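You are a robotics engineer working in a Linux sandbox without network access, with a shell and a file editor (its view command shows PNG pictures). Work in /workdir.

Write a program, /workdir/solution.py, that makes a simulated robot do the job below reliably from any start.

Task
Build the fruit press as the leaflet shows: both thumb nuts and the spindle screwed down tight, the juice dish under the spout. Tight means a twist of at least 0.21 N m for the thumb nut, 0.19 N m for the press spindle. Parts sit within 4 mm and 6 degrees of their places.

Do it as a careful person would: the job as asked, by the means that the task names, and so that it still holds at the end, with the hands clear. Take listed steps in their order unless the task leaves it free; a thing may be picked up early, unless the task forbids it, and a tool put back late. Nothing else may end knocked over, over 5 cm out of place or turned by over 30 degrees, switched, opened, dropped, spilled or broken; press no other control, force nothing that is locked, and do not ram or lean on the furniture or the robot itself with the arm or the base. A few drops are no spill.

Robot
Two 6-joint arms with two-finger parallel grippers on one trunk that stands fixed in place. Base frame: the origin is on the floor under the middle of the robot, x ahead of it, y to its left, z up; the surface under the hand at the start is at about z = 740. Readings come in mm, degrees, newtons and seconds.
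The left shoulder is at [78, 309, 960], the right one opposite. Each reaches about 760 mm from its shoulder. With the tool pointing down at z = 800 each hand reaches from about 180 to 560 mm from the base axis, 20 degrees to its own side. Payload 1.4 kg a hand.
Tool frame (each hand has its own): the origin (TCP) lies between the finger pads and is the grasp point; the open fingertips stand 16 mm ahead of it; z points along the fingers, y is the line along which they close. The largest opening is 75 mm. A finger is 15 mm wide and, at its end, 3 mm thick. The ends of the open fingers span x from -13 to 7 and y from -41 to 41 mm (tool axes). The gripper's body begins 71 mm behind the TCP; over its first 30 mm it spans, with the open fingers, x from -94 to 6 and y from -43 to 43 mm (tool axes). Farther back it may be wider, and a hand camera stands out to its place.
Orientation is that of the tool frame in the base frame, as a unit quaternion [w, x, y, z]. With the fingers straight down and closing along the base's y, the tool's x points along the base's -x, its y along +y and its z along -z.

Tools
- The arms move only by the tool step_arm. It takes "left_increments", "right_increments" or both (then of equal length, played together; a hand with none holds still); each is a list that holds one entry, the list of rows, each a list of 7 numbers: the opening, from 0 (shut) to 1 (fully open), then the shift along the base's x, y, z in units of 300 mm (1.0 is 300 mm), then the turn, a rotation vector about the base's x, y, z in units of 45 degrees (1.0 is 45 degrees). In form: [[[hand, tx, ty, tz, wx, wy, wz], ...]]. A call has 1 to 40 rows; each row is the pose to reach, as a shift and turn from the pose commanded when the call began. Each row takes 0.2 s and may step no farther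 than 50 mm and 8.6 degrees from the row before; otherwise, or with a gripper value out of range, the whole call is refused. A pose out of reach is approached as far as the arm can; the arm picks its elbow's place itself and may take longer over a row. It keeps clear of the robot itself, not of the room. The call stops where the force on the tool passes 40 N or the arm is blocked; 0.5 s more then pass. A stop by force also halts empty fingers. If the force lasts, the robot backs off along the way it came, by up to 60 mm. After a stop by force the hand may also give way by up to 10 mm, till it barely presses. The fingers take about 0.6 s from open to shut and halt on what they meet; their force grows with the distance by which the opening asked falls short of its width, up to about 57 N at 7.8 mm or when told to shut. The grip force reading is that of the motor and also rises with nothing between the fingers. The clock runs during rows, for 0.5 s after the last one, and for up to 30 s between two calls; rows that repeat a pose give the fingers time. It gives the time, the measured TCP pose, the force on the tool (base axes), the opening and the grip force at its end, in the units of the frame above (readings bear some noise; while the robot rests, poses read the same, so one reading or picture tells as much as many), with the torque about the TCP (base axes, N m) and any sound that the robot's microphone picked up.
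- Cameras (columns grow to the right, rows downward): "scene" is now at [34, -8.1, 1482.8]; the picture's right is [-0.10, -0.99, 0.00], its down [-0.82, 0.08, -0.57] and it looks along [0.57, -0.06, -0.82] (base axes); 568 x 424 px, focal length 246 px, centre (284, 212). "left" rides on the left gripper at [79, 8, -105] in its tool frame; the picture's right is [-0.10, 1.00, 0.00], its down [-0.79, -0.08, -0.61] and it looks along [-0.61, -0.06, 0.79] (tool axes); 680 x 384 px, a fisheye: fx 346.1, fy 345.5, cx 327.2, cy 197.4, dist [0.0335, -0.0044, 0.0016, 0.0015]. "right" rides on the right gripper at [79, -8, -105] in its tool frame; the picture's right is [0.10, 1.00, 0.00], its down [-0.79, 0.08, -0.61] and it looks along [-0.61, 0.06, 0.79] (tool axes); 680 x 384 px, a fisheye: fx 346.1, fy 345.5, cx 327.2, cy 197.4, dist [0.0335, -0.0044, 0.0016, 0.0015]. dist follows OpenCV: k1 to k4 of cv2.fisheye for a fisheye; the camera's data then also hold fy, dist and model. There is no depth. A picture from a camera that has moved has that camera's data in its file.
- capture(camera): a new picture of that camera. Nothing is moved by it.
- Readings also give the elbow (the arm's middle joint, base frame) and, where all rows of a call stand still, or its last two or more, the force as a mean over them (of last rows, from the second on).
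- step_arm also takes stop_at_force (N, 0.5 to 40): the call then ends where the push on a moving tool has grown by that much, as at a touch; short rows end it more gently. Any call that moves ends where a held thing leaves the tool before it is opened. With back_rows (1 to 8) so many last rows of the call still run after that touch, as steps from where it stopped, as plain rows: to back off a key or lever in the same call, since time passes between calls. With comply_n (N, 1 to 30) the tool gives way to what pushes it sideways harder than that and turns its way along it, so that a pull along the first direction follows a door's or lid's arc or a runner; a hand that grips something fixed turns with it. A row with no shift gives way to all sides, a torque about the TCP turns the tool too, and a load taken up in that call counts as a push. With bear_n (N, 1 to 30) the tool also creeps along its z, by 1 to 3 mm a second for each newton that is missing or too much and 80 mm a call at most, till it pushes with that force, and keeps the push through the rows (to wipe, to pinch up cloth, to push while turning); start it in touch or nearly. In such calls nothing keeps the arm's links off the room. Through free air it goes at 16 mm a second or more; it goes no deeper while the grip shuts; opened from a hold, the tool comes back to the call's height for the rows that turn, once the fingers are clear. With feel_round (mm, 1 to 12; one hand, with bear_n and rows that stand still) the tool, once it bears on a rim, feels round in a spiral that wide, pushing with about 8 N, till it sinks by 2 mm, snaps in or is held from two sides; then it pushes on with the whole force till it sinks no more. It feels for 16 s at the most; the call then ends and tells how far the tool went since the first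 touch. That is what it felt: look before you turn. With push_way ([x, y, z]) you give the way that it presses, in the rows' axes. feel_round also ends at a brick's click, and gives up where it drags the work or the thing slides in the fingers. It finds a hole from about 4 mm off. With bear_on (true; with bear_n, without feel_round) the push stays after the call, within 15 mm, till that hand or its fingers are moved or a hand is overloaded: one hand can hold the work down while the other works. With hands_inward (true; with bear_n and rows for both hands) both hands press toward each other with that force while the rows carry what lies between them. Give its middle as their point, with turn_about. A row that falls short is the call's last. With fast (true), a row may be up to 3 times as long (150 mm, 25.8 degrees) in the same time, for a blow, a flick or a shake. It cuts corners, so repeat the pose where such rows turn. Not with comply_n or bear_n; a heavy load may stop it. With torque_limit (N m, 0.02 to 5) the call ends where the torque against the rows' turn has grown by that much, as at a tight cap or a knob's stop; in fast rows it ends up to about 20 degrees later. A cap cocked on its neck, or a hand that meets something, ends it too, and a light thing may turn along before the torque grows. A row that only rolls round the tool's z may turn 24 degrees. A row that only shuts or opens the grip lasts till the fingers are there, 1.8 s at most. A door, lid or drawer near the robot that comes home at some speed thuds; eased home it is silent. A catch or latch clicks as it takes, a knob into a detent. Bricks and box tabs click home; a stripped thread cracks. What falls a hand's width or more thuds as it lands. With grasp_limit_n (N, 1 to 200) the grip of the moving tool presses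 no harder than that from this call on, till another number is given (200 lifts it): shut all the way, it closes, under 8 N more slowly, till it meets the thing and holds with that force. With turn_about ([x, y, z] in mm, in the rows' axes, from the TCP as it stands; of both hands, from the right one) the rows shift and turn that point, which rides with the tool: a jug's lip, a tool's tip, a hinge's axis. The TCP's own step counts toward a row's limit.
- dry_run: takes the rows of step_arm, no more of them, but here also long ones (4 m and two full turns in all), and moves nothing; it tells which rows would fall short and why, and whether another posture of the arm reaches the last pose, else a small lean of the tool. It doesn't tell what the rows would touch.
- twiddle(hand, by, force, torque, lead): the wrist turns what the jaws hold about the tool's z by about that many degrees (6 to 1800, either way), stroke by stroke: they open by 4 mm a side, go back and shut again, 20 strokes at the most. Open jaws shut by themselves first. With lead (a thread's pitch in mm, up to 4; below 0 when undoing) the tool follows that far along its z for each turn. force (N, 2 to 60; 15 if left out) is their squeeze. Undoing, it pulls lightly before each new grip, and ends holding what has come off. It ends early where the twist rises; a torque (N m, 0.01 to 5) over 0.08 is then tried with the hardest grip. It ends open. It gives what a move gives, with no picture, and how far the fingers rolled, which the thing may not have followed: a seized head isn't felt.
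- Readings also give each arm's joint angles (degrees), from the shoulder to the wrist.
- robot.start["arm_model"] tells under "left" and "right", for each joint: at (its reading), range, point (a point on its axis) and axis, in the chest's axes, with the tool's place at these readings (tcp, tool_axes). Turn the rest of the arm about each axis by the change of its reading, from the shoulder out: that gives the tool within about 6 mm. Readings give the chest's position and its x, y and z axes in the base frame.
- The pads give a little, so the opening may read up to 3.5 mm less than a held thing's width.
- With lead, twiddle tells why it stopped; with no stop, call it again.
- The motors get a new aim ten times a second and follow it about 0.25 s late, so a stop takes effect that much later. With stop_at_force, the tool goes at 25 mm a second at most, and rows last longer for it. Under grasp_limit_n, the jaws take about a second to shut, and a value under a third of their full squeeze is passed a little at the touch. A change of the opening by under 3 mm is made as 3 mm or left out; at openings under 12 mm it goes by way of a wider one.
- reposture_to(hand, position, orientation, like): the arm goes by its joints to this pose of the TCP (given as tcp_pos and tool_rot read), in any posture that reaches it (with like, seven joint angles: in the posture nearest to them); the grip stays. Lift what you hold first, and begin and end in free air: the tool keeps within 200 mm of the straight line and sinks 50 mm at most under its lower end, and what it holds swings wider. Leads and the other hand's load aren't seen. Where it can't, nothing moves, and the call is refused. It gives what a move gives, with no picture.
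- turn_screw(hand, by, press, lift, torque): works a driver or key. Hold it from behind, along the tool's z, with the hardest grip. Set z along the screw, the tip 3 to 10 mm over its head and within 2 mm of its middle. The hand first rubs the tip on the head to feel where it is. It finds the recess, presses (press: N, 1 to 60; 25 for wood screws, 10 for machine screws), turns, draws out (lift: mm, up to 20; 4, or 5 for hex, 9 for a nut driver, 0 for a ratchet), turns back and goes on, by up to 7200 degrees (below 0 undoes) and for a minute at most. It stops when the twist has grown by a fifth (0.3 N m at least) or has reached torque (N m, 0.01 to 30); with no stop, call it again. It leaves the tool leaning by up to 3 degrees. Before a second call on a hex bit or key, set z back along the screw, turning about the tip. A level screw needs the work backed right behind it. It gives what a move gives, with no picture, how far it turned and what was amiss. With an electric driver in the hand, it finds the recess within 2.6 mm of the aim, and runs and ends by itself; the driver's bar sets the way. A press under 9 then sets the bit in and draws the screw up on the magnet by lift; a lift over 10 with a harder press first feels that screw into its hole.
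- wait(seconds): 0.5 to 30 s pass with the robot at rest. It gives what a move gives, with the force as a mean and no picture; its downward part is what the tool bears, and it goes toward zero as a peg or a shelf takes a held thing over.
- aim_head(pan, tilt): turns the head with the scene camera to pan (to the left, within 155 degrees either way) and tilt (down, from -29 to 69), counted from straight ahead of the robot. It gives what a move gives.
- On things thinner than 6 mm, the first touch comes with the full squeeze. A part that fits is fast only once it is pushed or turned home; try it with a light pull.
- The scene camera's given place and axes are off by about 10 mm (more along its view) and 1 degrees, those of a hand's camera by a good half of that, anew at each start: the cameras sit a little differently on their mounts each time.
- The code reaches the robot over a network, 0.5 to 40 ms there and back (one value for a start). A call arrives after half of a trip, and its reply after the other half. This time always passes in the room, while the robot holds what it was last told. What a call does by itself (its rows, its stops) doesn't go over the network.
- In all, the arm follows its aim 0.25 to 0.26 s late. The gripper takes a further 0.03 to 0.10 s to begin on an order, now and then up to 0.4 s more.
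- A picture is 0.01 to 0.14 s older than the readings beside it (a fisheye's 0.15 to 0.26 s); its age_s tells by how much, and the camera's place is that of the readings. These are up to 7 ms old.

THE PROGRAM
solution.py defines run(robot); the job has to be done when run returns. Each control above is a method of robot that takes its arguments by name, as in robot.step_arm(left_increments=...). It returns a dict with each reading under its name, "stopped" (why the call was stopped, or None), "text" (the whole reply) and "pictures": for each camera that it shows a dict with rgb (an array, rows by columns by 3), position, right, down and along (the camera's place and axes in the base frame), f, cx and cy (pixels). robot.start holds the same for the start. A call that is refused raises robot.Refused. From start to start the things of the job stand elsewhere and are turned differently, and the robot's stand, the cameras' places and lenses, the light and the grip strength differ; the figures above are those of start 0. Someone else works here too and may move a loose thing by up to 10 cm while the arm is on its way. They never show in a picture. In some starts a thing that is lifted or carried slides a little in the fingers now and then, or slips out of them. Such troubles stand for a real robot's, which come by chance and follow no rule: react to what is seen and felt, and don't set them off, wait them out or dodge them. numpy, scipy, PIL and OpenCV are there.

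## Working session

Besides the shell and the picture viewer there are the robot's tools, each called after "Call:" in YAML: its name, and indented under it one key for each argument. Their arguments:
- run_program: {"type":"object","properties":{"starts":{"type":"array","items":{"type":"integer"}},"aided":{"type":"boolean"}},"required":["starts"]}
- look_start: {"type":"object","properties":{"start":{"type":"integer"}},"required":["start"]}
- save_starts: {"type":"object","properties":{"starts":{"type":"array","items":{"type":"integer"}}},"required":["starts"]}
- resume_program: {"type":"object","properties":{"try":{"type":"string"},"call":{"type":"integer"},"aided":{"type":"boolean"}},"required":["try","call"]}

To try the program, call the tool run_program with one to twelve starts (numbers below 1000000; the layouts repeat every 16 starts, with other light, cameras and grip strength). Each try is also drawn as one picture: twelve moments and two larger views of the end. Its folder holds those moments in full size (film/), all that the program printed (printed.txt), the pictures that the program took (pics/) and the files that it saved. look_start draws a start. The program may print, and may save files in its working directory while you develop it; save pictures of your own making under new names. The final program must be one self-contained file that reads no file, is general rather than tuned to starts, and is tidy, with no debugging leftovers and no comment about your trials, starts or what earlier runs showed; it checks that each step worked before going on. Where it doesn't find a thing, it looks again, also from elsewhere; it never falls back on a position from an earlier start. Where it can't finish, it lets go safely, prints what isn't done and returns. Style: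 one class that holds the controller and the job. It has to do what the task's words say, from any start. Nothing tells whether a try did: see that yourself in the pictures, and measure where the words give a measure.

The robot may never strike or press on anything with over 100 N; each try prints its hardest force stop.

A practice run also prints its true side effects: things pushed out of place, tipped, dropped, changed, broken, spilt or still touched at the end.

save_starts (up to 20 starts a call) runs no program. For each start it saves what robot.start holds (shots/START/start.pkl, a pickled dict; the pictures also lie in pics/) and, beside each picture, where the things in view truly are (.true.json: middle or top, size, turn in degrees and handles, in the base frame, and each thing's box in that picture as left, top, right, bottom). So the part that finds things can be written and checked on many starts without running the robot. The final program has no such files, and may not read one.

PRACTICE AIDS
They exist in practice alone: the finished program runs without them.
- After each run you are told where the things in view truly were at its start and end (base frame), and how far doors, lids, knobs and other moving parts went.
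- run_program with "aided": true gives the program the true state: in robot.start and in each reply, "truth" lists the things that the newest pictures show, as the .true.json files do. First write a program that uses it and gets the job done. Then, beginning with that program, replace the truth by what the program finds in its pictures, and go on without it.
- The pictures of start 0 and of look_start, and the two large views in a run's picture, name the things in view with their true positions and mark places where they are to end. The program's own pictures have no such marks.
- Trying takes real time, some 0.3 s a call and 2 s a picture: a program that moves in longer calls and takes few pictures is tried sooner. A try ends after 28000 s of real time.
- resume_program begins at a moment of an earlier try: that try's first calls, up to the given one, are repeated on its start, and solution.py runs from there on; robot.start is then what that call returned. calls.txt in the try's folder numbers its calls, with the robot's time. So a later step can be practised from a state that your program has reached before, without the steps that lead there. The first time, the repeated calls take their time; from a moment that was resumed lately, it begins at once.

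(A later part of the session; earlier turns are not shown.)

```bash
cd /workdir; cat src/e_robot.py
```

```text
class Trouble(Exception):
    """A step did not go as planned."""


def scatter(*sizes):
    return np.diag(np.square(sizes).astype(float))


def new_thing(sort, where=None):
    """A thing lies at pose, or, once it is part of the press, at seat in the press's frame."""
    return SimpleNamespace(kind=sort, shape=sort.shape, pose=where, seat=None)


OFFSETS, MOUNT, DRIFT, GRIP = slice(0, 6), slice(6, 12), slice(12, 18), slice(42, 48)
DRIFT_SIZES = np.array([0.5, 0.5, 0.5, 0.15, 0.15, 0.15])


class FruitPress:
    """The controller of both arms, and the job.

    A Kalman filter holds where the press stands and, for each arm, the offsets of its joint
    readings, the error of its camera's mount and a small drift that fades as the arm moves.
    All poses in the methods are true ones as far as that filter knows them.
    """

    def __init__(self, robot):
        self.robot = robot
        self.state = np.array([0, 0, BLOCK_HEIGHT, 0, 0, -0.8] + [0] * 42)
        doubts = [1.2, .8, .8, 2.5, 1.8, 2.5, 5, 4, 6, .6, .6, .6, *DRIFT_SIZES]
        self.spread = scatter(15, 15, 3, 2, .25, .3, *doubts, *doubts, *[1] * 6)
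        self.left, self.right = self.arms = [
            SimpleNamespace(name=name, side=side, part=np.arange(18) + first, play=np.zeros(6), joints=None,
                            load=None, grip=None, burden=0.0, rests=5, asked=robot.start[name + "_opening"])
            for name, side, first in (("left", 1, 6), ("right", -1, 24))]
        self.things = []
        self.note(robot.start)
        for arm in self.arms:
            arm.command = arm.joints.copy()
            arm.mount = inverse(forward(arm.side, arm.joints)) @ given_place(robot.start["pictures"][arm.name])

    # -- readings and calibration -------------------------------------------------------------
    def note(self, reply):
        self.reading = reply
        for arm in self.arms:
            w, x, y, z = reply[arm.name + "_tool_rot"]
            arm.opening = reply[arm.name + "_opening"]
            self.note_pose(arm, pose(reply[arm.name + "_tcp_pos"], Rotation.from_quat([x, y, z, w]).as_matrix()),
                           np.delete(np.array(reply[arm.name + "_joint angles"], float), 2))
        return reply

    def note_pose(self, arm, read, listed):
        joints = joints_for(arm.side, read)
        if joints is None or np.abs(joints - listed).max() > 2:
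            joints = listed
        if arm.joints is not None:
            arm.play = np.clip(arm.play - (joints - arm.joints), -JOINT_PLAY, JOINT_PLAY)
            keep, drift = np.exp(-np.abs(joints - arm.joints).max() / 25), arm.part[DRIFT]
            self.state[drift] *= keep
            self.spread[drift] *= keep
            self.spread[:, drift] *= keep
            self.spread[drift, drift] += (1 - keep ** 2) * DRIFT_SIZES ** 2
        arm.joints = joints

    def press(self, state=None):
        state = self.state if state is None else state
        return shift(*state[:3]) @ spin(2, state[3])

    def trunk(self, state=None):
        roll, pitch = (self.state if state is None else state)[4:6]
        return shift(z=960) @ spin(0, roll) @ spin(1, pitch) @ shift(z=-960)

    def posture(self, arm, state=None):
        errors = (self.state if state is None else state)[arm.part]
        return arm.joints + arm.play + sag(arm.joints) + errors[OFFSETS]

    def hand(self, arm, state=None):
        errors = (self.state if state is None else state)[arm.part]
        return nudge(self.trunk(state) @ forward(arm.side, self.posture(arm, state)), errors[DRIFT])

    def camera(self, arm, state=None):
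        errors = (self.state if state is None else state)[arm.part]
        return self.hand(arm, state) @ nudge(arm.mount, errors[MOUNT])

    def grip(self, arm, state=None):
        """The pose of the held thing in the tool's frame."""
        return nudge(arm.grip, (self.state if state is None else state)[GRIP])

    def held(self, arm, state=None):
        return self.hand(arm, state) @ self.grip(arm, state)

    def where(self, thing):
        for arm in self.arms:
            if arm.load is thing:
                return self.held(arm)
        return thing.pose if thing.seat is None else self.press() @ thing.seat

    def other(self, arm):
        return self.right if arm is self.left else self.left

    def solids(self, *skip):
        known = [t for t in self.things if t.pose is not None and not any(t is s for s in skip)]
        return [s for thing in known for s in placed(shape((), thing.shape.solids), self.where(thing)).solids]

    def balls(self, arm):
        return moved_balls(np.vstack(arm_balls(arm.side, self.posture(arm), arm.opening)), self.trunk())

    def look(self, arm):
        """A picture from the hand's camera, taken at rest."""
        for _ in range(3):
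            before = forward(arm.side, arm.joints)
            time.sleep(0.3)
            picture = self.robot.capture(camera=arm.name)["pictures"][arm.name]
            self.note_pose(arm, given_place(picture) @ inverse(arm.mount), arm.joints)
            if np.abs(offset(before, forward(arm.side, arm.joints))).max() < 0.35:
                break
        return self.view_of(arm, picture)

    def view_of(self, arm, picture):
        view = make_view(picture, self.camera(arm))
        balls = np.vstack([self.balls(a) for a in self.arms])
        view.arm = arm
        view.cover = balls[np.linalg.norm(balls[:, :3] - view.place[:3, 3], axis=1) > balls[:, 3] + 25]
        return view

    def learn(self, view, thing, where, noise, others=(), least=0.55, count=30):
        """Fit a thing whose pose where(state) the filter predicts, and correct the filter by it."""
        def seen(state):
            return view.place @ inverse(self.camera(view.arm, state)) @ where(state)

        start = seen(self.state)
        rates = np.column_stack([offset(start, seen(self.state + 0.01 * e)) * 100 for e in np.eye(48)])
        spread = rates @ self.spread @ rates.T + noise
        result = self.last_fit = locate([view], thing, start, spread, others)
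        if result.share < least or result.count < count:
            return False
        gain = self.spread @ rates.T @ np.linalg.inv(spread)
        miss, before = offset(start, result.pose), self.state.copy()
        for _ in range(2):
            self.state = before + gain @ miss
            miss = offset(seen(self.state), result.pose) + rates @ (self.state - before)
        self.spread += gain @ (result.spread - spread) @ gain.T
        view.place = self.camera(view.arm)
        return True

    def learn_fingers(self, view):
        view.cover, cover = view.cover[:0], view.cover
        found = self.learn(view, finger_shape(view.arm.opening), lambda state: self.hand(view.arm, state),
                           scatter(.5, .3, .6, .4, .4, .4), least=0.7)
        view.place, view.cover = self.camera(view.arm), cover
        return found

    def learn_press(self, view):
        beams = [thing for thing in self.things if thing.kind is BEAM and thing.seat is not None]
        model = join(PRESS, *(placed(beam.shape, beam.seat) for beam in beams))
        return self.learn(view, model, self.press, scatter(.2, .2, .2, .1, .1, .1), self.solids(*beams))

    # -- moving ---------------------------------------------------------------------------------
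    def posture_for(self, arm, t):
        return joints_for(arm.side, inverse(self.trunk()) @ nudge(t, -self.state[arm.part[DRIFT]]))

    def give(self, arm, q):
        """How far the weight that the hand bears pushes the joints off their command."""
        if not arm.burden:
            return 0
        return droop(arm.side, q, apply(self.grip(arm), (0, 0, 10)), -arm.burden * self.trunk()[2, :3])

    def send(self, arm, postures, openings=None, **options):
        """Play postures as rows, taking up the joints' play; tells why it stopped, if it did."""
        openings = np.broadcast_to(arm.asked if openings is None else openings, len(postures))
        play, last, motors = arm.play, self.posture(arm), []
        for q in postures:
            if q is None:
                raise Trouble("a pose is out of reach")
            play = np.where(np.abs(q - last) > 0.03, -np.sign(q - last) * JOINT_PLAY, play)
            motors.append(q - play - sag(q) - self.state[arm.part[OFFSETS]] - self.give(arm, q))
            last = np.where(np.abs(q - last) > 0.03, q, last)
        for first in range(0, len(motors), 40):
            origin, batch = forward(arm.side, arm.command), slice(first, first + 40)
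            rows = [[float(np.clip(opening / WIDEST, 0, 1)),
                     *(offset(origin, forward(arm.side, q)) / (300, 300, 300, 45, 45, 45)).tolist()]
                    for q, opening in zip(motors[batch], openings[batch])]
            reply = self.note(self.robot.step_arm(**{arm.name + "_increments": [rows]}, **options))
            arm.command, arm.asked = motors[batch][-1], openings[batch][-1]
            if reply["stopped"] or "out of reach" in reply["text"]:
                self.anchor(arm, afresh=True)
                return reply["stopped"] or "out of reach"
        return None

    def anchor(self, arm, afresh=False):
        """Rows count from the motors' aim, which is not read out: average it from where the arm rests."""
        arm.rests = 1 if afresh else min(arm.rests + 1, 10)
        arm.command = arm.command + (arm.joints - self.give(arm, arm.joints) - arm.command) / arm.rests

    def line_to(self, arm, start, goal, pace):
        """Postures along a straight line, pace mm (and a third as many degrees) apart."""
        step = offset(start, goal)
        count = np.ceil(max(np.linalg.norm(step[:3]) / pace, np.linalg.norm(step[3:]) / min(pace / 3, 7), 1))
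        return [self.posture_for(arm, nudge(start, step * k / count)) for k in np.arange(count) + 1]

    def glide(self, arm, legs, opening=None, **options):
        """Go along straight legs, each given by its end and its pace."""
        starts = [self.hand(arm)] + [end for end, _ in legs]
        return self.send(arm, [q for start, leg in zip(starts, legs) for q in self.line_to(arm, start, *leg)],
                         opening, **options)

    def jaws(self, arm, opening, **options):
        row = [float(np.clip(opening / WIDEST, 0, 1)), 0, 0, 0, 0, 0, 0]
        self.note(self.robot.step_arm(**{arm.name + "_increments": [[row] * 2]}, **options))
        arm.asked = opening

    def obstacles(self, *skip):
        return (placed(SURROUNDINGS, shift(z=self.state[2])).solids + placed(PRESS, self.press()).solids
                + self.solids(*skip, self.left.load, self.right.load))

    def roomer(self, arm, solids, alone=False):
        """A function that tells how much room a posture leaves around the arm and its load."""
        planes, others, trunk = stacked(solids), self.balls(self.other(arm)), self.trunk()
        if alone:
            others = np.vstack(arm_balls(-arm.side, joints_for(-arm.side, resting(-arm.side)), WIDEST))
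        load = np.zeros((0, 4))
        if arm.load is not None:
            points = arm.load.shape.edges[::1 + len(arm.load.shape.edges) // 60, :3]
            load = np.insert(apply(self.grip(arm), np.vstack([points, points * (1, 1, 0)])), 3, 0, axis=1)

        def room(q, opening):
            if slack(q) < 0:
                return -np.inf
            hand, lower, upper = (moved_balls(b, trunk) for b in arm_balls(arm.side, q, opening))
            hand = np.vstack([hand, moved_balls(load, trunk @ forward(arm.side, q))])
            balls = np.vstack([hand, lower])
            return min((gaps(planes, balls) - 0.15 * balls[:, 3]).min(), apart(balls, others) - 30,
                       apart(hand, upper) - 15)
        return room

    def spaced(self, arm, corners, pace):
        """Postures through the corners, with the tool at most pace mm a row and eased at both ends."""
        fine = np.vstack([np.linspace(a, b, 12)[:-1] for a, b in zip(corners, corners[1:])] + [corners[-1]])
        tools = [forward(arm.side, q) for q in fine]
        steps = np.array([offset(a, b) for a, b in zip(tools, tools[1:])])
        rows = np.maximum.reduce([np.linalg.norm(steps[:, :3], axis=1) / pace,
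                                  np.linalg.norm(steps[:, 3:], axis=1) / min(pace / 4, 7),
                                  np.abs(np.diff(fine, axis=0)).max(axis=1) / 10]) + 1e-6
        marks = np.concatenate([[0], np.cumsum(rows)])
        shares = np.ones(int(marks[-1]) + 4)
        shares[[0, -2, -1]] = 0.5, 0.4, 0.1
        at = np.cumsum(shares) / shares.sum() * marks[-1]
        return np.column_stack([np.interp(at, marks, column) for column in fine.T])

    def route(self, arm, goal, room, opening):
        start = self.posture(arm)
        ends = np.array([room(start, opening), room(goal, opening)])
        tools = np.array([forward(arm.side, q)[:3, 3] for q in (start, goal)])

        def free(q):
            away = np.linalg.norm(tools - forward(arm.side, q)[:3, 3], axis=1)
            return room(q, opening) > min(14, *(ends + 0.15 * away - 1.5))

        random = np.random.default_rng(0)
        for attempt in range(400):
            size = min(attempt / 4, 35)
            lifts = (random.normal(size=(2, 6)) * (0.3, 0.5, 0.5, 0.5, 0.4, 0.3) - (0, 1, 0, 0, 0, 0)) * size
            shares = np.sort(random.random(2)) if attempt % 2 else np.array([0.05, 0.95])
            corners = [start, *(start + shares[:, None] * (goal - start) + lifts), goal]
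            path = self.spaced(arm, corners, 12)
            if all(free(q) for q in path[random.permutation(len(path))]):
                return corners
        raise Trouble("no free way for the %s arm" % arm.name)

    def travel(self, arm, goal, opening=None):
        """Go round the obstacles to a pose."""
        goal = self.posture_for(arm, goal)
        if goal is None:
            raise Trouble("a pose is out of reach")
        widest = max(arm.opening, arm.asked if opening is None else opening)
        corners = self.route(arm, goal, self.roomer(arm, self.obstacles()), widest)
        path = self.spaced(arm, corners, 40 if arm.load is None else 30)
        if self.send(arm, [*path, goal], opening):
            raise Trouble("the %s arm was stopped on its way" % arm.name)
        self.anchor(arm)

    def park(self, arm):
        if np.abs(offset(self.hand(arm), resting(arm.side))).max() > 15:
            self.travel(arm, resting(arm.side))

    # -- looking --------------------------------------------------------------------------------
    def lookout(self, arm, point, distance, heading, slant):
        """The tool pose from which the camera sees point, slant degrees off straight down."""
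        t = tool((0, 0, 0), heading, slant - 24)
        way = np.sin(np.radians(slant)) * flat(heading) - np.cos(np.radians(slant)) * UP
        t[:3, 3] = point - distance * way - apply(t, arm.mount[:3, 3])
        return t

    def facing(self, arm, point):
        return bearing(np.asarray(point)[:2] - (60, 300 * arm.side))

    def go_look(self, arm, points, distance, swing=0.0, slant=40.0, skip=(), shun=None):
        """Take a picture of the points from as near to the wished side as room and sight allow.

        With shun, a heading, the camera rather looks across that heading than along it.
        """
        points = np.atleast_2d(points)
        middle, solids = points.mean(axis=0), self.obstacles(*skip)
        room = self.roomer(arm, self.obstacles())
        cover, ahead = self.balls(self.other(arm)), self.facing(arm, middle) + swing
        choices = [(abs(turn) + 1.5 * abs(tip) + 0.4 * more
                    + (0 if shun is None else 150 * (flat(ahead + turn) @ flat(shun)) ** 2), turn, tip, more)
                   for turn, tip, more in itertools.product(range(-90, 91, 15), range(-30, 41, 10), (0, 50, 110))]
        best, least = None, np.inf
        for cost, turn, tip, more in sorted(choices):
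            if cost > least:
                break
            t = self.lookout(arm, middle, distance + more, ahead + turn, slant + tip)
            q = self.posture_for(arm, t)
            if slack(q) > 7 and room(q, WIDEST) > 15:
                cost += 300 * hidden(solids, cover, apply(t, arm.mount[:3, 3]), points).mean()
                if cost < least:
                    best, least = t, cost
        if best is None:
            raise Trouble("no place to look from")
        self.travel(arm, best, WIDEST if arm.load is None else None)
        return self.look(arm)

    def find_press(self):
        for arm in self.arms:
            self.learn_fingers(self.view_of(arm, self.robot.start["pictures"][arm.name]))
        for arm in self.arms:
            self.send(arm, self.spaced(arm, [self.posture(arm), self.posture_for(arm, resting(arm.side))], 40), WIDEST)
        self.note(self.robot.aim_head(pan=0, tilt=55))
        picture = self.robot.capture(camera="scene")["pictures"]["scene"]
        view = make_view(picture, given_place(picture))
        green = (view.soft[..., 1] - view.soft[..., 0]) / (view.soft.mean(axis=2) + 20)
        row, column = np.unravel_index(cv2.GaussianBlur(np.minimum(green, 0.3), (0, 0), 7).argmax(), green.shape)
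        middle = on_level(view, (column, row), 803) + 8 * UP
        fits = [locate([view], PRESS, shift(*middle) @ spin(2, yaw), scatter(9, 9, 9, 1, 1, 6), tries=1)
                for yaw in range(0, 360, 15)]
        best = max(fits, key=lambda f: f.count)
        self.state[:4] = *best.pose[:2, 3], BLOCK_HEIGHT, bearing(best.pose[:, 0])
        return best, fits

    def calibrate(self, arm):
        for swing, slant, distance in ((0, 45, 300), (-35, 35, 260), (35, 60, 240), (0, 65, 230), (25, 35, 260)):
            view = self.go_look(arm, self.press()[:3, 3] + 3 * UP, distance, swing * arm.side, slant)
            self.learn_fingers(view)
            self.learn_press(view)
```

```bash
cd /workdir; cat src/f_find.py src/f_hands.py src/g_screws.py
```

```text
    # -- finding the parts ------------------------------------------------------------------------
    def table(self):
        return self.state[2] + TABLE

    def all(self, *sorts):
        return [thing for thing in self.things if any(thing.kind is sort for sort in sorts)]

    def trays(self):
        return self.all(TRAY, RACK, CADDY)

    def floor_at(self, point):
        """The height of the table, the tray or the press's board there."""
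        stack = stacked(placed(PRESS, self.press()).solids + [s for t in self.trays() for s in placed(TRAY.shape, t.pose).solids])
        levels = [self.table() + level for level in (BOARD - TABLE, TRAY_FLOOR)]
        return next((z for z in levels if gaps(stack, np.array([[*point[:2], z - 1, 0]])) < 0), self.table())

    def confirm(self, views, model, start, spread, others):
        """Fit a shape in the three views that show it best."""
        def worth(view):
            return len(visible_edges(view, model, start, others)) / np.linalg.norm(view.place[:3, 3] - start[:3, 3])
        return locate(sorted(views, key=worth)[:-4:-1], model, start, spread, others)

    def hunt(self, sort, views, lies, count=4):
        """The fits of a kind of thing among all that the views show and that is not known yet, best first."""
        others = placed(PRESS, self.press()).solids + self.solids()
        known = placed(FRAME, self.press()).solids + self.solids(*self.trays())
        masks, fits = [clear_pixels(view, known, self.table() + 4) for view in views], []
        for way in lies:
            value, seen = top_view(views, masks, self.table() + 3 + way.level, sort.tint)
            if sort is TRAY:
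                value = np.clip(value, *np.percentile(value[seen > 0], (25, 85)))
            for merit, start in spots(value, seen, sort.shape, way, count):
                floor = self.table() if sort is TRAY else self.floor_at(apply(start @ inverse(way.pose), (0, 0, 0)))
                spread = scatter(6, 6, 1, .2, .2, 1.5) if sort is TRAY else scatter(4, 4, 2, 1.5, 1.5, 4)
                found = self.confirm(views, sort.shape, shift(z=floor) @ start, spread, others)
                found.merit = merit
                fits.append(found)
        log("hunt", sort.name, " ".join("%.2f/%.2f/%d" % (f.merit, f.share, f.count) for f in sorted(fits, key=lambda f: -f.share)[:4]))
        return sorted((f for f in fits if f.share > 0.42 and f.count > 20), key=lambda f: -f.share)

    def survey(self, arm):
        """Pictures of the arm's side of the table."""
        self.park(self.other(arm))
        middle = np.append(self.state[:2], self.table())
        return [self.go_look(arm, middle + (ahead, aside * arm.side, 0), distance, swing * arm.side, slant)
                for ahead, aside, distance, swing, slant in SURVEY]

    def find_trays(self, views):
        """The two trays; the one with the staves in its pockets is the rack."""
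        for _ in range(2):
            found = self.hunt(TRAY, views, TRAY.lies)
            found = [f for f in found if all(np.linalg.norm(f.pose[:2, 3] - t.pose[:2, 3]) > 250 for t in self.trays())]
            if not found:
                raise Trouble("a tray is not to be seen")
            self.things.append(new_thing(TRAY, found[0].pose @ HALVES[int(found[0].pose[0, 0] < 0)]))
        model = join(TRAY.shape, *(placed(STANDING, pocket) for pocket in POCKETS))
        others = placed(PRESS, self.press()).solids + self.solids(*self.trays())
        fits = [self.confirm(views, model, tray.pose, scatter(3, 3, 1, .2, .2, .7), others) for tray in self.trays()]
        log("racks", [(f.share, f.count) for f in fits])
        order = np.argsort([f.count for f in fits])
        caddy, rack = (self.trays()[k] for k in order)
        rack.pose = fits[order[1]].pose
        for tray, sort in ((caddy, CADDY), (rack, RACK)):
            tray.kind, tray.shape = sort, sort.shape
        return rack

    def take_stock(self, views):
        """Find the leaflet, the trays and all the parts in these views."""
        guess = shift(self.state[0] + 140, self.state[1], self.table())
        found = self.confirm(views, LEAFLET.shape, guess, scatter(15, 25, 1, .3, .7, 3), placed(PRESS, self.press()).solids)
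        self.things = [new_thing(LEAFLET, found.pose if found.share > 0.6 else guess)]
        rack = self.find_trays(views)
        self.things += [new_thing(STAVE, rack.pose @ pocket) for pocket in POCKETS]
        for stave in self.all(STAVE):
            others = placed(PRESS, self.press()).solids + self.solids(stave)
            found = self.confirm(views, STANDING, stave.pose, scatter(1, 1, .5, .7, .7, .5), others)
            log("stave %.2f %d" % (found.share, found.count), offset(stave.pose, found.pose))
            stave.pose = stave.pose if found.share > 0.35 else None
        for sort in (BEAM, NUT, NUT, HOOP, PLATE, SPINDLE, DISH):
            found = self.hunt(sort, views, sort.lies)
            self.things.append(new_thing(sort, found[0].pose if found else None))
    # -- taking and placing -----------------------------------------------------------------------
    def merit(self, arm, room, poses, opening):
        """How comfortable a series of tool poses is; below zero it cannot be done."""
        postures = [self.posture_for(arm, t) for t in poses]
        least = min(7, min(slack(q) for q in postures) / 2 - 1.5)
        for q in postures:
            least = least if least < 0 else min(least, room(q, opening))
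        return least

    def way_in(self, t):
        """The tool poses by which the hand comes to a grasp at t; the first gives a view of it."""
        return [shift(z=30) @ t @ shift(z=-30), shift(z=22) @ t @ shift(z=-10), shift(z=10) @ t, t]

    def at_seat(self, seat, way):
        """The pose of a part that is a step of way (in the press's axes) short of its seat."""
        return self.press() @ shift(*way) @ seat

    def placing(self, arm, room, sort, seat, path, grip, width):
        """The best merit of putting a part in its seat with a grip, and the seat turned to suit."""
        seats = [seat @ turn for turn in sort.turns if turn[2, 2] > 0]
        merits = [self.merit(arm, room, [self.at_seat(turned, way) @ grip for way in path[::-1]], width + 5)
                  for turned in seats]
        return max(merits), seats[int(np.argmax(merits))]

    def plan(self, things, seat, path, more=()):
        """Choose the arm, the thing and the grip that leave the most room at both ends."""
        sort, best = things[0].kind, None
        for arm in self.arms:
            at_press = self.roomer(arm, [*self.obstacles(*things), *more], alone=True)
            rooms = [self.roomer(arm, self.obstacles(thing), alone=True) for thing in things]
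            for rank, (grip, width) in enumerate(sort.grips):
                placing, turned = self.placing(arm, at_press, sort, seat, path, grip, width)
                for thing, room, turn in [(t, r, u) for t, r in zip(things, rooms) for u in sort.turns] * int(placing > 0):
                    grasp = self.where(thing) @ turn @ grip
                    taking = self.merit(arm, room, [*self.way_in(grasp)[::-1], shift(z=30) @ grasp], width + sort.spare)
                    score = (min(taking, placing) + 0.15 * (taking + placing) - 0.01 * rank
                             - 0.01 * abs(lean(grip) - 150) + 3 * (lean(thing.pose) > 30)
                             + 3 * (arm.side * (thing.pose[1, 3] - self.state[1]) > 0))
                    if taking > 0 and (best is None or score > best.score):
                        best = SimpleNamespace(arm=arm, thing=thing, turn=turn, grip=grip, width=width, score=score,
                                               seat=turned, merits=(taking, placing))
        return best

    def sight(self, view, thing, spread, model=None, least=0.55):
        """Fit a thing near its known pose, and keep the new pose if it is there."""
        others = placed(PRESS, self.press()).solids + self.solids(thing)
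        result = self.last_fit = locate([view], model or thing.shape, self.where(thing), spread, others)
        if result.share < least or result.count < 20:
            return False
        thing.pose = result.pose
        return True

    def hold(self, arm, thing):
        """Note that the fingers have shut on a thing."""
        arm.grip, arm.load, thing.seat = inverse(self.hand(arm)) @ self.where(thing), thing, None
        arm.burden = thing.kind.weight
        self.state[GRIP], self.spread[GRIP], self.spread[:, GRIP] = 0, 0, 0
        self.doubt_grip(arm, 1.5, 1.2, 1.5, 1.0, 1.5, 1.0)

    def doubt_grip(self, arm, *sizes):
        carry = lever(self.grip(arm)[:3, 3])
        self.spread[GRIP, GRIP] += carry @ scatter(*sizes) @ carry.T

    def take(self, plan):
        """Grasp a thing as planned and lift it."""
        arm, thing, sort = plan.arm, plan.thing, plan.thing.kind
        thing.pose = self.where(thing) @ plan.turn
        self.park(self.other(arm))
        self.travel(arm, self.way_in(thing.pose @ plan.grip)[0], min(plan.width + sort.spare, WIDEST))
        view = self.look(arm)
        before = thing.pose
        found = (self.sight(view, thing, scatter(1.2, 1.2, .5, .3, .3, .5), stave_shape(POCKET_DEPTH)) if sort is STAVE else
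                 self.sight(view, thing, scatter(4, 4, 1, .5, .5, 2)))
        log("sight", sort.name, found, self.last_fit.share, offset(before, thing.pose)); keep(self, view, "pre", thing)
        if not found and sort is not STAVE:
            raise Trouble("the %s is not where it was" % sort.name)
        way = self.way_in(shift(z=-1.2) @ thing.pose @ plan.grip)
        if self.glide(arm, list(zip(way[1:], (6, 4, 2))), stop_at_force=18):
            raise Trouble("the hand met something on its way to the %s" % sort.name)
        log("at grasp", offset(way[3], self.hand(arm)))
        self.jaws(arm, 0, grasp_limit_n=sort.squeeze)
        log("shut", offset(way[3], self.hand(arm)), *state_of(self, arm))
        if not -4.5 < arm.opening - plan.width < 2.5:
            raise Trouble("the fingers missed the %s" % sort.name)
        self.hold(arm, thing)
        if self.glide(arm, [(shift(z=32) @ self.hand(arm), 4)]):
            raise Trouble("the %s did not come up" % sort.name)
        log("lifted", *state_of(self, arm))

    def measure(self, arm, view):
        """Find the held thing and the press in the same picture."""
        a = self.learn_press(view); s1 = self.last_fit.share, self.last_fit.count
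        others = placed(PRESS, self.press()).solids + self.solids(arm.load)
        found = self.learn(view, arm.load.shape, lambda state: self.held(arm, state),
                           scatter(.15, .15, .4, .15, .15, .3), others, least=0.5, count=18)
        log(" see", view.arm.name, a, *s1, found, self.last_fit.share, self.last_fit.count, "grip", self.state[GRIP], "sd", doubt(self, arm)); keep(self, view, "hover", arm.load)
        return found

    def hand_at(self, arm, seat, way):
        return self.at_seat(seat, way) @ inverse(self.grip(arm))

    def astray(self, arm, seat):
        """How far the held thing is from its seat, in the press's axes."""
        return offset(seat, inverse(self.press()) @ self.held(arm))

    def line_up(self, arm, seat, way, marks):
        """Measure the held thing, which hovers a step of way short of its seat, from three sides."""
        found, shun = 0, bearing(self.camera(arm)[:3, 2] - self.camera(arm)[:3, 1])
        for _ in range(2):
            view = self.go_look(self.other(arm), apply(self.at_seat(seat, way), marks), 220, 0, 50, shun=shun)
            found += self.measure(arm, view)
            shun = bearing(view.place[:3, 2])
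        found += self.measure(arm, self.look(arm))
        log("lined up", self.astray(arm, seat))
        return found

    def bring(self, arm, seat, way):
        """Carry the held thing to a step of way short of its seat."""
        self.travel(arm, shift(z=18) @ self.hand_at(arm, seat, way))
        self.doubt_grip(arm, 1.5, .3, 1.5, .5, 2.5, .5)
        self.measure(arm, self.look(arm))
        self.glide(arm, [(self.hand_at(arm, seat, way), 3)])

    def settle(self, arm, seat, high, low, sway):
        """Lower the held thing between two heights over its seat, circling a little so that it finds its way."""
        heights = np.arange(high - 2, low, -0.45)
        ways = [(2, 2, high + 3), (0, 0, high)]
        ways += [sway * flat(60 * k) + height * UP for k, height in enumerate(heights)] + [(0, 0, low)]
        stopped = self.glide(arm, [(self.hand_at(arm, seat, way), 3) for way in ways], stop_at_force=14)
        log("settled", stopped, self.astray(arm, seat), *state_of(self, arm))
        return self.astray(arm, seat)[2]

    def enter(self, arm, seat, rim, marks):
        """Start the held thing into what receives it; the two meet when it is rim over its seat."""
        self.bring(arm, seat, (0, 0, rim + 6))
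        for sway in (0.9, 1.4, 2.0, 2.6):
            self.line_up(arm, seat, (0, 0, rim + 6), marks)
            if self.settle(arm, seat, rim + 6, rim - 8, sway) < rim - 3:
                return
            self.glide(arm, [(self.hand_at(arm, seat, (0, 0, rim + 11)), 3)])
            self.doubt_grip(arm, 1, .3, 1, .5, 2, .5)
        raise Trouble("the %s does not go in" % arm.load.kind.name)

    def let_go(self, arm, seat):
        """Open the fingers a little and draw them away."""
        thing, arm.burden = arm.load, 0.0
        if thing.kind.weight > 1:
            self.send(arm, [self.posture(arm)] * 3)
        self.jaws(arm, arm.opening + (6 if thing.kind is STAVE else 10))
        thing.pose, thing.seat, arm.load = self.press() @ seat, seat, None
        self.withdraw(arm)

    def withdraw(self, arm):
        legs = zip(self.way_in(self.hand(arm))[2::-1], (3, 5, 8))
        self.glide(arm, list(itertools.takewhile(lambda leg: slack(self.posture_for(arm, leg[0])) > 0, legs)))

    def inspect(self, thing, cameras):
        """How far a thing lies from its seat, in the press's axes, or None if it is not seen there."""
        views = [self.look(camera) for camera in cameras]
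        for view in views:
            self.learn_press(view)
        model = stave_shape(SLOT_DEPTH) if thing.kind is STAVE else thing.shape
        spread = scatter(.3, .3, 3, 1.5, 1.5, 1) if thing.kind is STAVE else scatter(1.5, 1.5, 3, 2, 2, 1)
        result = locate(views, model, self.where(thing), spread, placed(PRESS, self.press()).solids + self.solids(thing))
        miss = offset(thing.seat, inverse(self.press()) @ result.pose)
        log("inspect", result.share, result.count, miss)
        for view in views: keep(self, view, "after", SimpleNamespace(kind=thing.kind, pose=result.pose, seat=None))
        return miss if result.share > 0.5 else None

    def slot_order(self, slots, staves):
        """The slots that would be hardest to reach among their neighbours come first, then the far ones."""
        def ease(slot):
            ring = [s for turn in (-72, -36, 36, 72)
                    for s in placed(STAVE.shape, self.press() @ slot_seat(slot + turn)).solids]
            plan = self.plan(staves, slot_seat(slot), STAVE_PATH, ring)
            return (min(plan.merits[1], 3) if plan else 0) - 0.001 * (self.press() @ slot_seat(slot))[0, 3]
        return sorted(slots, key=ease)
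    # -- screwing ---------------------------------------------------------------------------------
    def sweep(self, arm, thing, points, opening):
        """The tilt and the headings, clockwise, with which an arm can best turn a thing at these points."""
        room, best = self.roomer(arm, self.obstacles(thing), alone=True), SimpleNamespace(score=0, arm=arm)
        headings = self.facing(arm, points[0]) + np.arange(125, -126, -5)
        for tilt in range(0, 66, 5):
            free = [self.merit(arm, room, [pinch(p, heading, tilt) for p in points], opening) > 1 for heading in headings]
            for able, run in itertools.groupby(zip(free, headings), key=lambda pair: pair[0]):
                run = [heading for _, heading in run]
                score = able * (min(run[0] - run[-1], 180) - 2 * tilt + 100)
                way = self.way_in(pinch(points[0], np.mean(run), tilt))
                if score > best.score and len(run) > 8 and self.merit(arm, room, way, opening) > 0:
                    best = SimpleNamespace(score=score, arm=arm, tilt=tilt, first=run[0], last=run[-1])
        return best

    def arc(self, sweep, point, first, last):
        headings = np.linspace(first, last, int(np.ceil(abs(last - first) / 7.5)) + 1)
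        return [self.posture_for(sweep.arm, pinch(point, heading, sweep.tilt)) for heading in headings]

    def twist(self, arm, point):
        """The torque with which the hand turns what it holds clockwise about the upright through point."""
        force, torque = (np.array(self.reading[arm.name + key]) for key in ("_contact_force", "_ft_torque"))
        return (torque + np.cross(self.hand(arm)[:3, 3] - point, force) / 1000)[2]

    def screw(self, thing, seat):
        """Turn a thing that sits on its thread down to its seat, stroke by stroke, till it is tight."""
        thread, rest = thing.kind.thread, thing.seat[2, 3] - seat[2, 3]
        opening, low = thread.width + 17, apply(self.press() @ seat, (0, 0, thread.height))
        sweep = max((self.sweep(arm, thing, [low + rest * UP, low], opening) for arm in self.arms),
                    key=lambda s: s.score)
        if not sweep.score:
            raise Trouble("no room to turn the %s" % thing.kind.name)
        arm, span = sweep.arm, min(sweep.first - sweep.last, 180)
        first = (sweep.first + sweep.last + span) / 2
        log("sweep", arm.name, sweep.tilt, sweep.first, sweep.last)
        self.park(self.other(arm))
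        way = self.way_in(pinch(low + rest * UP, first - span / 2, sweep.tilt))
        self.travel(arm, way[0], opening)
        self.learn_press(self.look(arm))
        self.glide(arm, list(zip(way[1:], (6, 4, 2))), stop_at_force=18)
        heading, twists = first - span / 2, []
        for _ in range(int((rest / thread.pitch + 4) * 360 / span)):
            point = low + max(rest, 0) * UP
            self.send(arm, self.arc(sweep, point, heading, first), opening)
            self.jaws(arm, 0, grasp_limit_n=thread.squeeze)
            w, t0 = arm.opening, self.twist(arm, point)
            stopped = self.send(arm, self.arc(sweep, point, first, first - span), torque_limit=0.55)
            twists.append(self.twist(arm, point))
            heading = first - span + wrap(bearing(self.hand(arm)[:, 1]) - 90 - first + span)
            log(len(twists), stopped, "w", w, "twist", t0, twists[-1], "rest", rest, "head", heading, "pinch", apply(self.hand(arm), (0, 0, 8)) - point, *state_of(self, arm))
            rest -= thread.pitch * (first - heading) / 360
            if stopped or twists[-1] > 0.36:
                break
            self.jaws(arm, opening)
        thing.seat = seat
        return sweep, point, first, heading
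```

```bash
cd /workdir; cat tools/mk.py tools/devlib.py dev/common.py dev/st2.py dev/st3.py dev/n3.py dev/collect2.py
```

```text
# mk.py [dev_script [run checkpoint]] : solution.py = src parts + tools/devlib.py + dev script ; no arg = final
import sys,glob,pickle,base64,zlib,os
s=''.join(open(f).read().rstrip('\n')+('\n\n' if os.path.basename(f)[0]>='e' else '\n\n\n') for f in sorted(glob.glob('/workdir/src/[a-y]_*.py')))
if len(sys.argv)>1:
    s+='\n'+open('/workdir/tools/devlib.py').read()+'\n'+open('/workdir/dev/common.py').read()+'\n'+open(sys.argv[1]).read()
    if len(sys.argv)>2:
        d=glob.glob('/workdir/runs/'+sys.argv[2]+'*')[0];C=pickle.load(open(d+'/checks.pkl','rb'))[sys.argv[3]];print('resume',os.path.basename(d),'call',C['n'])
        s+='\nSAVED=%r\n'%base64.b64encode(zlib.compress(pickle.dumps(C)))
else: s=s.rstrip('\n')+'\n\n\n'+open('/workdir/src/z_run.py').read()
open('/workdir/solution.py','w').write(s);compile(s,'solution.py','exec');print(s.count('\n'),'lines')
import pickle,time,traceback
np.set_printoptions(precision=2,suppress=True,linewidth=170)
LOGF=[];SHOTS=[];T0=time.time()
def log(*a):
    LOGF.append(' '.join(('%.2f'%x if isinstance(x,(float,np.floating)) else str(x)) for x in a))
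def keep(J,view,tag,thing=None):
    SHOTS.append(dict(tag=tag,arm=view.arm.name,rgb=view.rgb.astype(np.uint8),place=view.place.copy(),lens=view.lens,dist=view.dist,cover=view.cover.astype(np.float32),press=J.press(),hand=J.hand(view.arm),
        kind=thing and thing.kind.name,held=thing and J.where(thing),things=[(t.kind.name,J.where(t)) for t in J.things if t is not thing and t.pose is not None]));LOGF[-1:]=[''.join(LOGF[-1:])+' #%d'%(len(SHOTS)-1)]
def finish():
    open('out.txt','w').write('\n'.join(LOGF)+'\n')
    if SHOTS: pickle.dump(SHOTS,open('shots.pkl','wb'))
def guarded(f):
    def run(robot):
        try: f(robot)
        except Exception: log(traceback.format_exc());print(traceback.format_exc()[-600:])
        finally: log('real %.0f'%(time.time()-T0));finish()
    return run
def truths(robot):
    T=robot.capture(camera='scene')['truth'];return T['things'] if isinstance(T,dict) else T
KINDS={k.name:k for k in (STAVE,HOOP,PLATE,BEAM,DISH,NUT,SPINDLE,RACK,TRAY,LEAFLET,CADDY,UNKNOWN)}
def dev_things(J,T):
    d=J.press()@shift(-36);b=[t for t in T if t['name']=='press base'][0];S=shift(*(d[:2,3]-b['centre'][:2]),J.state[2]-813)
    M={'beech stave':STAVE,'steel hoop':HOOP,'pressing plate':PLATE,'cross beam':BEAM,'juice dish':DISH,'thumb nut':NUT};J.things=[]
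    for t in T:
        if t['name'] in M: J.things.append(new_thing(M[t['name']],S@shift(*t['centre'][:2],t['foot_top_z'][0])@spin(2,t['yaw']+90)))
    st=[t for t in J.things if t.kind is STAVE];c=np.mean([t.pose[:3,3] for t in st],0)
    J.things.append(new_thing(RACK,pose(c,st[0].pose[:3,:3])@shift(-85.5,0,-5)))
    p=J.things[-1].pose[:3,3];q=J.press()[:3,3]
    J.things.append(new_thing(LEAFLET,shift(p[0]+175,q[1],740)))
def of(J,k): return [t for t in J.things if t.kind is k]
def state_of(J,a): return 'F',np.array(J.reading[a.name+'_contact_force']),'T',np.array(J.reading[a.name+'_ft_torque']),'w',J.reading[a.name+'_opening'],J.reading[a.name+'_grasp_force']
class Counter:
    def __init__(s,r): s.r=r;s.n=0;s.start=r.start;s.Refused=r.Refused
    def __getattr__(s,k):
        def f(**a):
            s.n+=1;r=getattr(s.r,k)(**a)
            if k!='capture':
                x=[l for l in r['text'].split('\n') if l.strip() and 'allow a turn' not in l and not l.startswith(('time:','left_','right_','chest','head pan','truth'))]
                if x or r['stopped']: log('   [%d %s stopped=%s] '%(s.n,k,r['stopped'])+' | '.join(x)[:400])
            return r
        return f
CHECKS={}
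def check(J,name):
    "checkpoint for resume"
    A=[{**a.__dict__,'load':None if a.load is None else [t is a.load for t in J.things].index(True)} for a in J.arms]
    CHECKS[name]=dict(n=J.robot.n,state=J.state.copy(),spread=J.spread.copy(),arms=pickle.loads(pickle.dumps(A)),things=[({**t.__dict__,'kind':t.kind.name,'shape':None}) for t in J.things])
    log('CHECK',name,'call',J.robot.n,'t',J.reading['time']);pickle.dump(CHECKS,open('checks.pkl','wb'))
def restore(robot):
    import base64,zlib
    C=pickle.loads(zlib.decompress(base64.b64decode(SAVED)));J=FruitPress.__new__(FruitPress);J.robot=Counter(robot);J.robot.n=C['n'];J.state,J.spread=C['state'],C['spread']
    J.things=[SimpleNamespace(**{**t,'kind':KINDS[t['kind']],'shape':KINDS[t['kind']].shape}) for t in C['things']]
    J.left,J.right=J.arms=[SimpleNamespace(**{'burden':0.,'rests':5,**a,'load':None if a['load'] is None else J.things[a['load']]}) for a in C['arms']];J.note(J.robot.wait(seconds=.5));return J
def doubt(J,a):
    f=lambda s:inverse(J.press(s))@J.held(a,s);o=f(J.state);R=np.column_stack([offset(o,f(J.state+.01*e))*100 for e in np.eye(48)]);return np.sqrt(np.diag(R@J.spread@R.T))[:3]
def true_in_press(J,names=None,cam='scene'):
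    T=J.robot.capture(camera=cam).get('truth');T=(T['things'] if isinstance(T,dict) else T) or []
    b=[t for t in T if t['name']=='press base']
    if not b: return 'no truth'
    b=b[0];W=inverse(shift(*b['centre'][:2],813)@spin(2,b['yaw']+90)@shift(35))
    return '; '.join('%s %s t%s'%(t['name'].split()[-1],apply(W,t['centre']).round(1),t.get('tilt')) for t in T if t['name']!='press base' and (t['name'].split()[-1] in names if names else t['name']!='beech stave'))
def get(J,things,seat,path):
    p=J.plan(things,seat,path)
    log('==',p.thing.kind.name,p.arm.name,'w',p.width,'tilt',180-lean(p.grip),'merits',*p.merits,'t',J.reading['time'])
    J.take(p);return p
def begin(robot):
    J=FruitPress(Counter(robot));J.find_press();T=truths(J.robot);dev_things(J,T);L,Rr=J.arms
    J.calibrate(Rr);J.park(Rr);J.calibrate(L);J.things=[];dev_things(J,T)
    log(J.state[:6],J.state[6:42].reshape(-1,6))
    staves=of(J,STAVE);rack=of(J,RACK)[0]
    STAND=stave_shape(POCKET_DEPTH)
    v=J.go_look(L,[t.pose[:3,3]+50*UP for t in staves],330,0,35,skip=staves)
    f=locate([v],join(*[placed(STAND,p) for p in POCKETS]),rack.pose,scatter(8,8,1.5,.3,.3,1.5));log('rack',f.share,offset(rack.pose,f.pose));rack.pose=f.pose
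    for t,p in zip(staves,POCKETS): t.pose=rack.pose@p
    check(J,'cal')
    return J
def add_right_things(J,nut2,spin_mid,spin_yaw):
    n=of(J,NUT)[0];S=n.pose[:3,3]-(395,-308,745)
    J.things.append(new_thing(NUT,shift(nut2[0]+S[0],nut2[1]+S[1],n.pose[2,3])))
def reads(J,a): return 'hand',offset(J.press(),J.hand(a))[:3],'q',a.joints,*state_of(J,a)
def tru(J,names,cam):
    T=J.robot.capture(camera=cam).get('truth');T=(T['things'] if isinstance(T,dict) else T) or []
    return [t for t in T if t['name'].split()[-1] in names]
@guarded
def run(robot):
    J=restore(robot);staves=of(J,STAVE);free=lambda:[t for t in staves if t.seat is None]
    for slot in J.slot_order((216,36,180,0,324),free()):
        p=get(J,free(),slot_seat(slot),STAVE_PATH);a=p.arm;log('slot',slot)
        J.enter(a,p.seat,SLOT_DEPTH,[(0,0,0),(0,0,15),(0,0,40)])
        J.let_go(a,p.seat);J.inspect(p.thing,J.arms);check(J,'s%d'%slot)
    check(J,'staves')
@guarded
def run(robot):
    J=restore(robot)
    ring=[(r*np.cos(a),r*np.sin(a),z) for a in np.arange(0,6.28,.8) for r,z in((63,15),)]
    p=get(J,of(J,HOOP),shift(z=59.5),[(0,0,22),(0,0,7)]);a=p.arm;check(J,'hoopheld')
    J.enter(a,p.seat,12,ring);J.let_go(a,p.seat);log(true_in_press(J,[p.thing.kind.name.split()[-1]]));J.inspect(p.thing,J.arms);check(J,'hoop')
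    p=get(J,of(J,PLATE),np.eye(4),[(0,0,83),(0,0,40),(0,0,0)]);a=p.arm;check(J,'plateheld')
    J.enter(a,p.seat,74,[(0,0,40),(44,0,10),(-44,0,10),(0,44,10),(0,-44,10)])
    r=J.glide(a,[(J.hand_at(a,p.seat,(0,0,10)),4),(J.hand_at(a,p.seat,(0,0,-3)),2)],stop_at_force=12);log('down',r,J.astray(a,p.seat),*state_of(J,a))
    J.let_go(a,p.seat);log(true_in_press(J,[p.thing.kind.name.split()[-1]]));J.inspect(p.thing,J.arms);check(J,'plate')
    p=get(J,of(J,BEAM),shift(z=SHOULDER),[(0,0,36),(0,0,0)]);a=p.arm;check(J,'beamheld')
    J.enter(a,p.seat,28,[(0,y,z) for y in (-105,105) for z in (-4,17)])
    r=J.glide(a,[(J.hand_at(a,p.seat,(0,0,-3)),2)],stop_at_force=12);log('down',r,J.astray(a,p.seat),*state_of(J,a))
    J.let_go(a,p.seat);log(true_in_press(J,[p.thing.kind.name.split()[-1]]));J.inspect(p.thing,J.arms);check(J,'beam')
@guarded
def run(robot):
    J=restore(robot);a=J.right;n,n2=of(J,NUT);seat=shift(0,-105,BEAM_TOP);n.seat=seat@shift(z=3.4);J.withdraw(a)
    J.screw(n,seat);J.jaws(a,47);J.withdraw(a);J.inspect(n,[a]);check(J,'nut1')
    seat=shift(0,105,BEAM_TOP)
    p=get(J,[n2],seat,[(0,0,20),(0,0,6)]);a=p.arm;check(J,'nutheld')
    J.enter(a,p.seat,11.9,[(0,0,0),(0,0,10),(0,0,-8),(0,0,-25)]);J.doubt_grip(a,1,.3,1,.5,2,.5)
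    for c in J.arms: J.measure(a,J.look(c));log(J.astray(a,p.seat))
    log(tru(J,['nut'],J.other(a).name))
    J.let_go(a,p.seat@shift(z=7.5));check(J,'nuton')
    sw,pt,first,h=J.screw(n2,seat);a=sw.arm;J.jaws(a,47);J.withdraw(a);J.inspect(n2,[a]);check(J,'nuts')
    way=J.way_in(pinch(pt,h,sw.tilt));J.glide(a,list(zip(way[1:],(6,4,2))));J.send(a,J.arc(sw,pt,h,first));J.jaws(a,0,grasp_limit_n=200)
    for k in range(3):
        r=J.send(a,J.arc(sw,pt,first-20*k,first-20*k-20));log('full',r,J.twist(a,pt),*state_of(J,a),[t['yaw'] for t in tru(J,['nut'],a.name)])
@guarded
def run(robot):
    J=FruitPress(Counter(robot));best,fits=J.find_press();TR={}
    log('press',J.state[:4],best.share,sorted([(f.count,round(bearing(f.pose[:,0]))) for f in fits])[::-1][:8])
    cap=robot.capture
    class R2(Counter):
        def capture(s,**a):
            r=cap(**a);T=r.get('truth');T=(T['things'] if isinstance(T,dict) else T) or []
            for t in T: TR[(t['name'],tuple(t['centre']))]=t
            return r
    J.robot=R2(robot);sc=J.robot.capture(camera='scene')['pictures']['scene']
    p=J.press()[:3,3]
    J.things=[new_thing(kind('x',join(box(150,900,-900,900,700,845,None),box(p[0]+135,p[0]+350,p[1]-270,p[1]+270,740,1050,None))),np.eye(4))];slab=J.things[0]
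    solids=J.solids
    for arm in J.arms[::-1]:
        for swing, slant, distance in ((0, 45, 300), (-35, 35, 260), (35, 60, 240), (0, 65, 230), (25, 35, 260)):
            view = J.go_look(arm, J.press()[:3, 3] + 3 * UP, distance, swing * arm.side, slant, skip=[slab])
            J.things=[];a=J.learn_fingers(view);b=J.learn_press(view);log(arm.name,a,b,J.last_fit.share,J.last_fit.count);keep(J,view,'press');J.things=[slab]
        p=J.press()[:3,3];s=arm.side
        for dx,dy,d,sw,sl in ((-190,110,360,10,25),(-190,330,380,0,25),(10,320,400,0,45),(-90,480,380,30,35)):
            view=J.go_look(arm,np.array((p[0]+dx,p[1]+dy*s,745)),d,sw*s,sl,skip=[slab]);J.things=[];J.learn_fingers(view);log('survey');keep(J,view,'survey');J.things=[slab]
        if s<0:
            view=J.go_look(arm,np.array((p[0]+150,p[1]-100,790)),260,-20,55,skip=[slab]);J.things=[];log('leaf');keep(J,view,'leaf');J.things=[slab]
        J.park(arm)
    log(J.state[:6],J.state[6:42].reshape(-1,6),'sim',J.reading['time'])
    pickle.dump(dict(truth=list(TR.values()),scene=sc,state=J.state),open('truth.pkl','wb'))
```

```bash
cd /workdir; ls view pics runs | head -120; cat tools/s5.py tools/world.py tools/sv.py; cat runs/031*/out.txt | cut -c1-220 | tail -40
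```

```text
pics:

runs:
002_start1
003_start0
004_start0
005_start0
005_start11
005_start3
005_start4
006_start2
007_start4
008_start4
009_start10
009_start2
009_start5
009_start7
010_start4
011_start4
012_start4
013_start4
014_start4
015_start4
016_start4
017_start4
018_start4
019_start4
020_start4
021_start4
022_start4
023_start4
024_start4
025_start4
026_start4
027_start4
028_start4
029_start4
030_start4
031_start4
032_start19
032_start21
032_start22
032_start24
032_start27
032_start31

view:
a.png
b.png
cal0.pkl
cal11.pkl
cal3.pkl
cal4.pkl
fing.pkl
fit0.pkl
fit1.pkl
fit2.pkl
found19.pkl
found21.pkl
found22.pkl
found24.pkl
found27.pkl
found31.pkl
kin4.pkl
leaf19.pkl
leaf21.pkl
leaf22.pkl
leaf24.pkl
leaf27.pkl
leaf31.pkl
rights.png
scenes0.png
scenes1.png
sp.pkl
exec(open('/workdir/tools/world.py').read())
def setup(n,run='032'):
    S=pickle.load(open(f'runs/{run}_start{n}/shots.pkl','rb'));T=pickle.load(open(f'runs/{run}_start{n}/truth.pkl','rb'));J=world(n%16);J.state=T['state'];pr=J.press();V=[]
    for s in S:
        if s['tag']=='survey': v=shot_view(s);v.place=pr@inverse(s['press'])@v.place;V.append(v)
    b=[t for t in T['truth'] if t['name']=='press base'][0];d=(pr@shift(-36))[:2,3]-b['centre'][:2];J.things=[]
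    return J,V,[(t['name'],np.array(t['centre'])+(*d,0),t['yaw']) for t in T['truth']]
if __name__=='__main__':
  for n in eval(sys.argv[1]):
    t0=time.time();J,V,T=setup(n);LOGF.clear()
    try: J.take_stock(V)
    except Trouble as e: print(e)
    print('--',n,'t %.0f'%(time.time()-t0),'staves',' '.join(l.split()[1] for l in LOGF if l.startswith('stave')))
    print('  ','; '.join(' '.join(l.split()[-5:-2]) if l.startswith('hunt') else l.replace('np.float64','')[:70] for l in LOGF if not l.startswith('stave')))
    print('   err',' '.join('%s:%.0f'%(k[-4:],min([999]+[np.linalg.norm(t.pose[:2,3]-c[:2]) for t in J.things if t.pose is not None and k.endswith(t.kind.name)])) for k,c,_ in T if k!='press base'))
    pickle.dump([(t.kind.name,t.pose) for t in J.things],open(f'view/found{n}.pkl','wb'))
exec(open('/workdir/tools/dv.py').read());exec(open('/workdir/tools/devlib.py').read())
def truth_of(s):
    T={}
    for c in ['scene','right','left']:
        for t in json.load(open(f'/workdir/shots/{s}/pics/000_{c}.true.json'))['things']: T[(t['name'],tuple(t['centre']))]=t
    return list(T.values())
def world(s):
    S=pickle.load(open(f'/workdir/shots/{s}/start.pkl','rb'));J=FruitPress(SimpleNamespace(start=S));T=truth_of(s);b=[t for t in T if t['name']=='press base'][0]
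    W=shift(*b['centre'][:2],813)@spin(2,b['yaw']+90)@shift(36);J.state[:4]=[*W[:3,3],bearing(W[:,0])];dev_things(J,T)
    for a in J.arms: a.joints=joints_for(a.side,tool((330,370*a.side,1030),0,20))
    return J
# sv.py run idx-list scale cols [crop radius mm-free]
exec(open('/workdir/tools/world.py').read())
S=pickle.load(open(glob.glob('runs/'+sys.argv[1]+'*/shots.pkl')[0],'rb'));ims=[]
if len(sys.argv)<3: print([(i,s['tag'],s['arm'][0]) for i,s in enumerate(S)]);sys.exit()
for k in eval(sys.argv[2]):
    s=S[k];v=shot_view(s);it=[(PRESS,s['press'])]
    if s.get('held') is not None: it.append((KINDS[s['kind']].shape,s['held']))
    R=int(sys.argv[5]) if len(sys.argv)>5 else 0;crop=None
    if R: c=np.clip(project(v,it[-1][1][:3,3]),(R,min(R,192)),(680-R,max(384-R,192)));crop=(c[0]-R,c[1]-R,c[0]+R,c[1]+R)
    oth=[x for n,t in s['things'] for x in placed(KINDS[n].shape,t).solids]
    ims.append(draw(v,it if not os.environ.get('RAW') else [],float(sys.argv[3]),crop,oth,text='%d %s'%(k,s['tag'])))
sheet(ims,int(sys.argv[4]))
sweep right 10 125.77 -94.23
1 None w 28.50 twist -0.02 0.09 rest 3.40 head -73.92 pinch [-0.82  1.09 -1.65] F [-3.7 -0.5  0.4] T [ 0.1  -0.29  0.08] w 28.50 32.90
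2 None w 28.30 twist -0.01 0.09 rest 2.78 head -73.76 pinch [-0.63  0.47 -2.62] F [-5.8 -2.5 -0.3] T [ 0.26 -0.54  0.08] w 28.50 32.90
3 None w 28.30 twist -0.03 0.06 rest 2.15 head -73.65 pinch [-0.2  -0.13 -0.05] F [ 0.1  0.4 -0.4] T [-0.17  0.33  0.06] w 28.30 36.80
4 None w 28.30 twist -0.03 0.04 rest 1.53 head -73.81 pinch [-0.11 -0.43 -0.21] F [3.5 1.8 3.1] T [-0.18  0.35  0.04] w 28.30 32.50
5 None w 28.50 twist -0.01 0.03 rest 0.91 head -73.81 pinch [-0.21  0.29 -0.61] F [3.  1.7 1. ] T [-0.12  0.28  0.04] w 28.50 36.20
   [451 step_arm stopped=stopped in row 18 (right hand): the torque grew by the amount asked; the commanded pose is now the measured one] stopped in row 18 (right hand): the torque grew by the amount asked; the commanded
6 stopped in row 18 (right hand): the torque grew by the amount asked; the commanded pose is now the measured one w 28.50 twist -0.02 -0.11 rest 0.28 head -11.28 pinch [ 0.69  0.23 -0.49] F [0.5 0.9 0.9] T [ 0.01 -0.05 -
inspect 0.90 38 [ 1.01 -0.45 -2.95  0.07  0.42 -0.01] #0
CHECK nut1 call 455 t 939.80
== thumb nut right w 30 tilt 30.00 merits 7 7 t 939.80
sight thumb nut True 0.98 [-0.91 -3.32 -2.12  0.04  0.21 -0.08] #1
at grasp [ 0.76 -0.43  2.78  0.01 -0.36  0.06]
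shut [-0.21 -1.24  2.23 -0.4  -0.23 -0.14] F [-1.1 -0.4  0.9] T [0.   0.04 0.06] w 33.10 32.30
Traceback (most recent call last):
  File "solution.py", line 1276, in run
    try: f(robot)
         ~^^^^^^^
  File "solution.py", line 1352, in run
    p=get(J,[n2],seat,[(0,0,20),(0,0,6)]);a=p.arm;check(J,'nutheld')
  File "solution.py", line 1327, in get
    J.take(p);return p
    ~~~~~~^^^
  File "solution.py", line 1110, in take
    raise Trouble("the fingers missed the %s" % sort.name)
<run_path>.Trouble: the fingers missed the thumb nut

real 147
```

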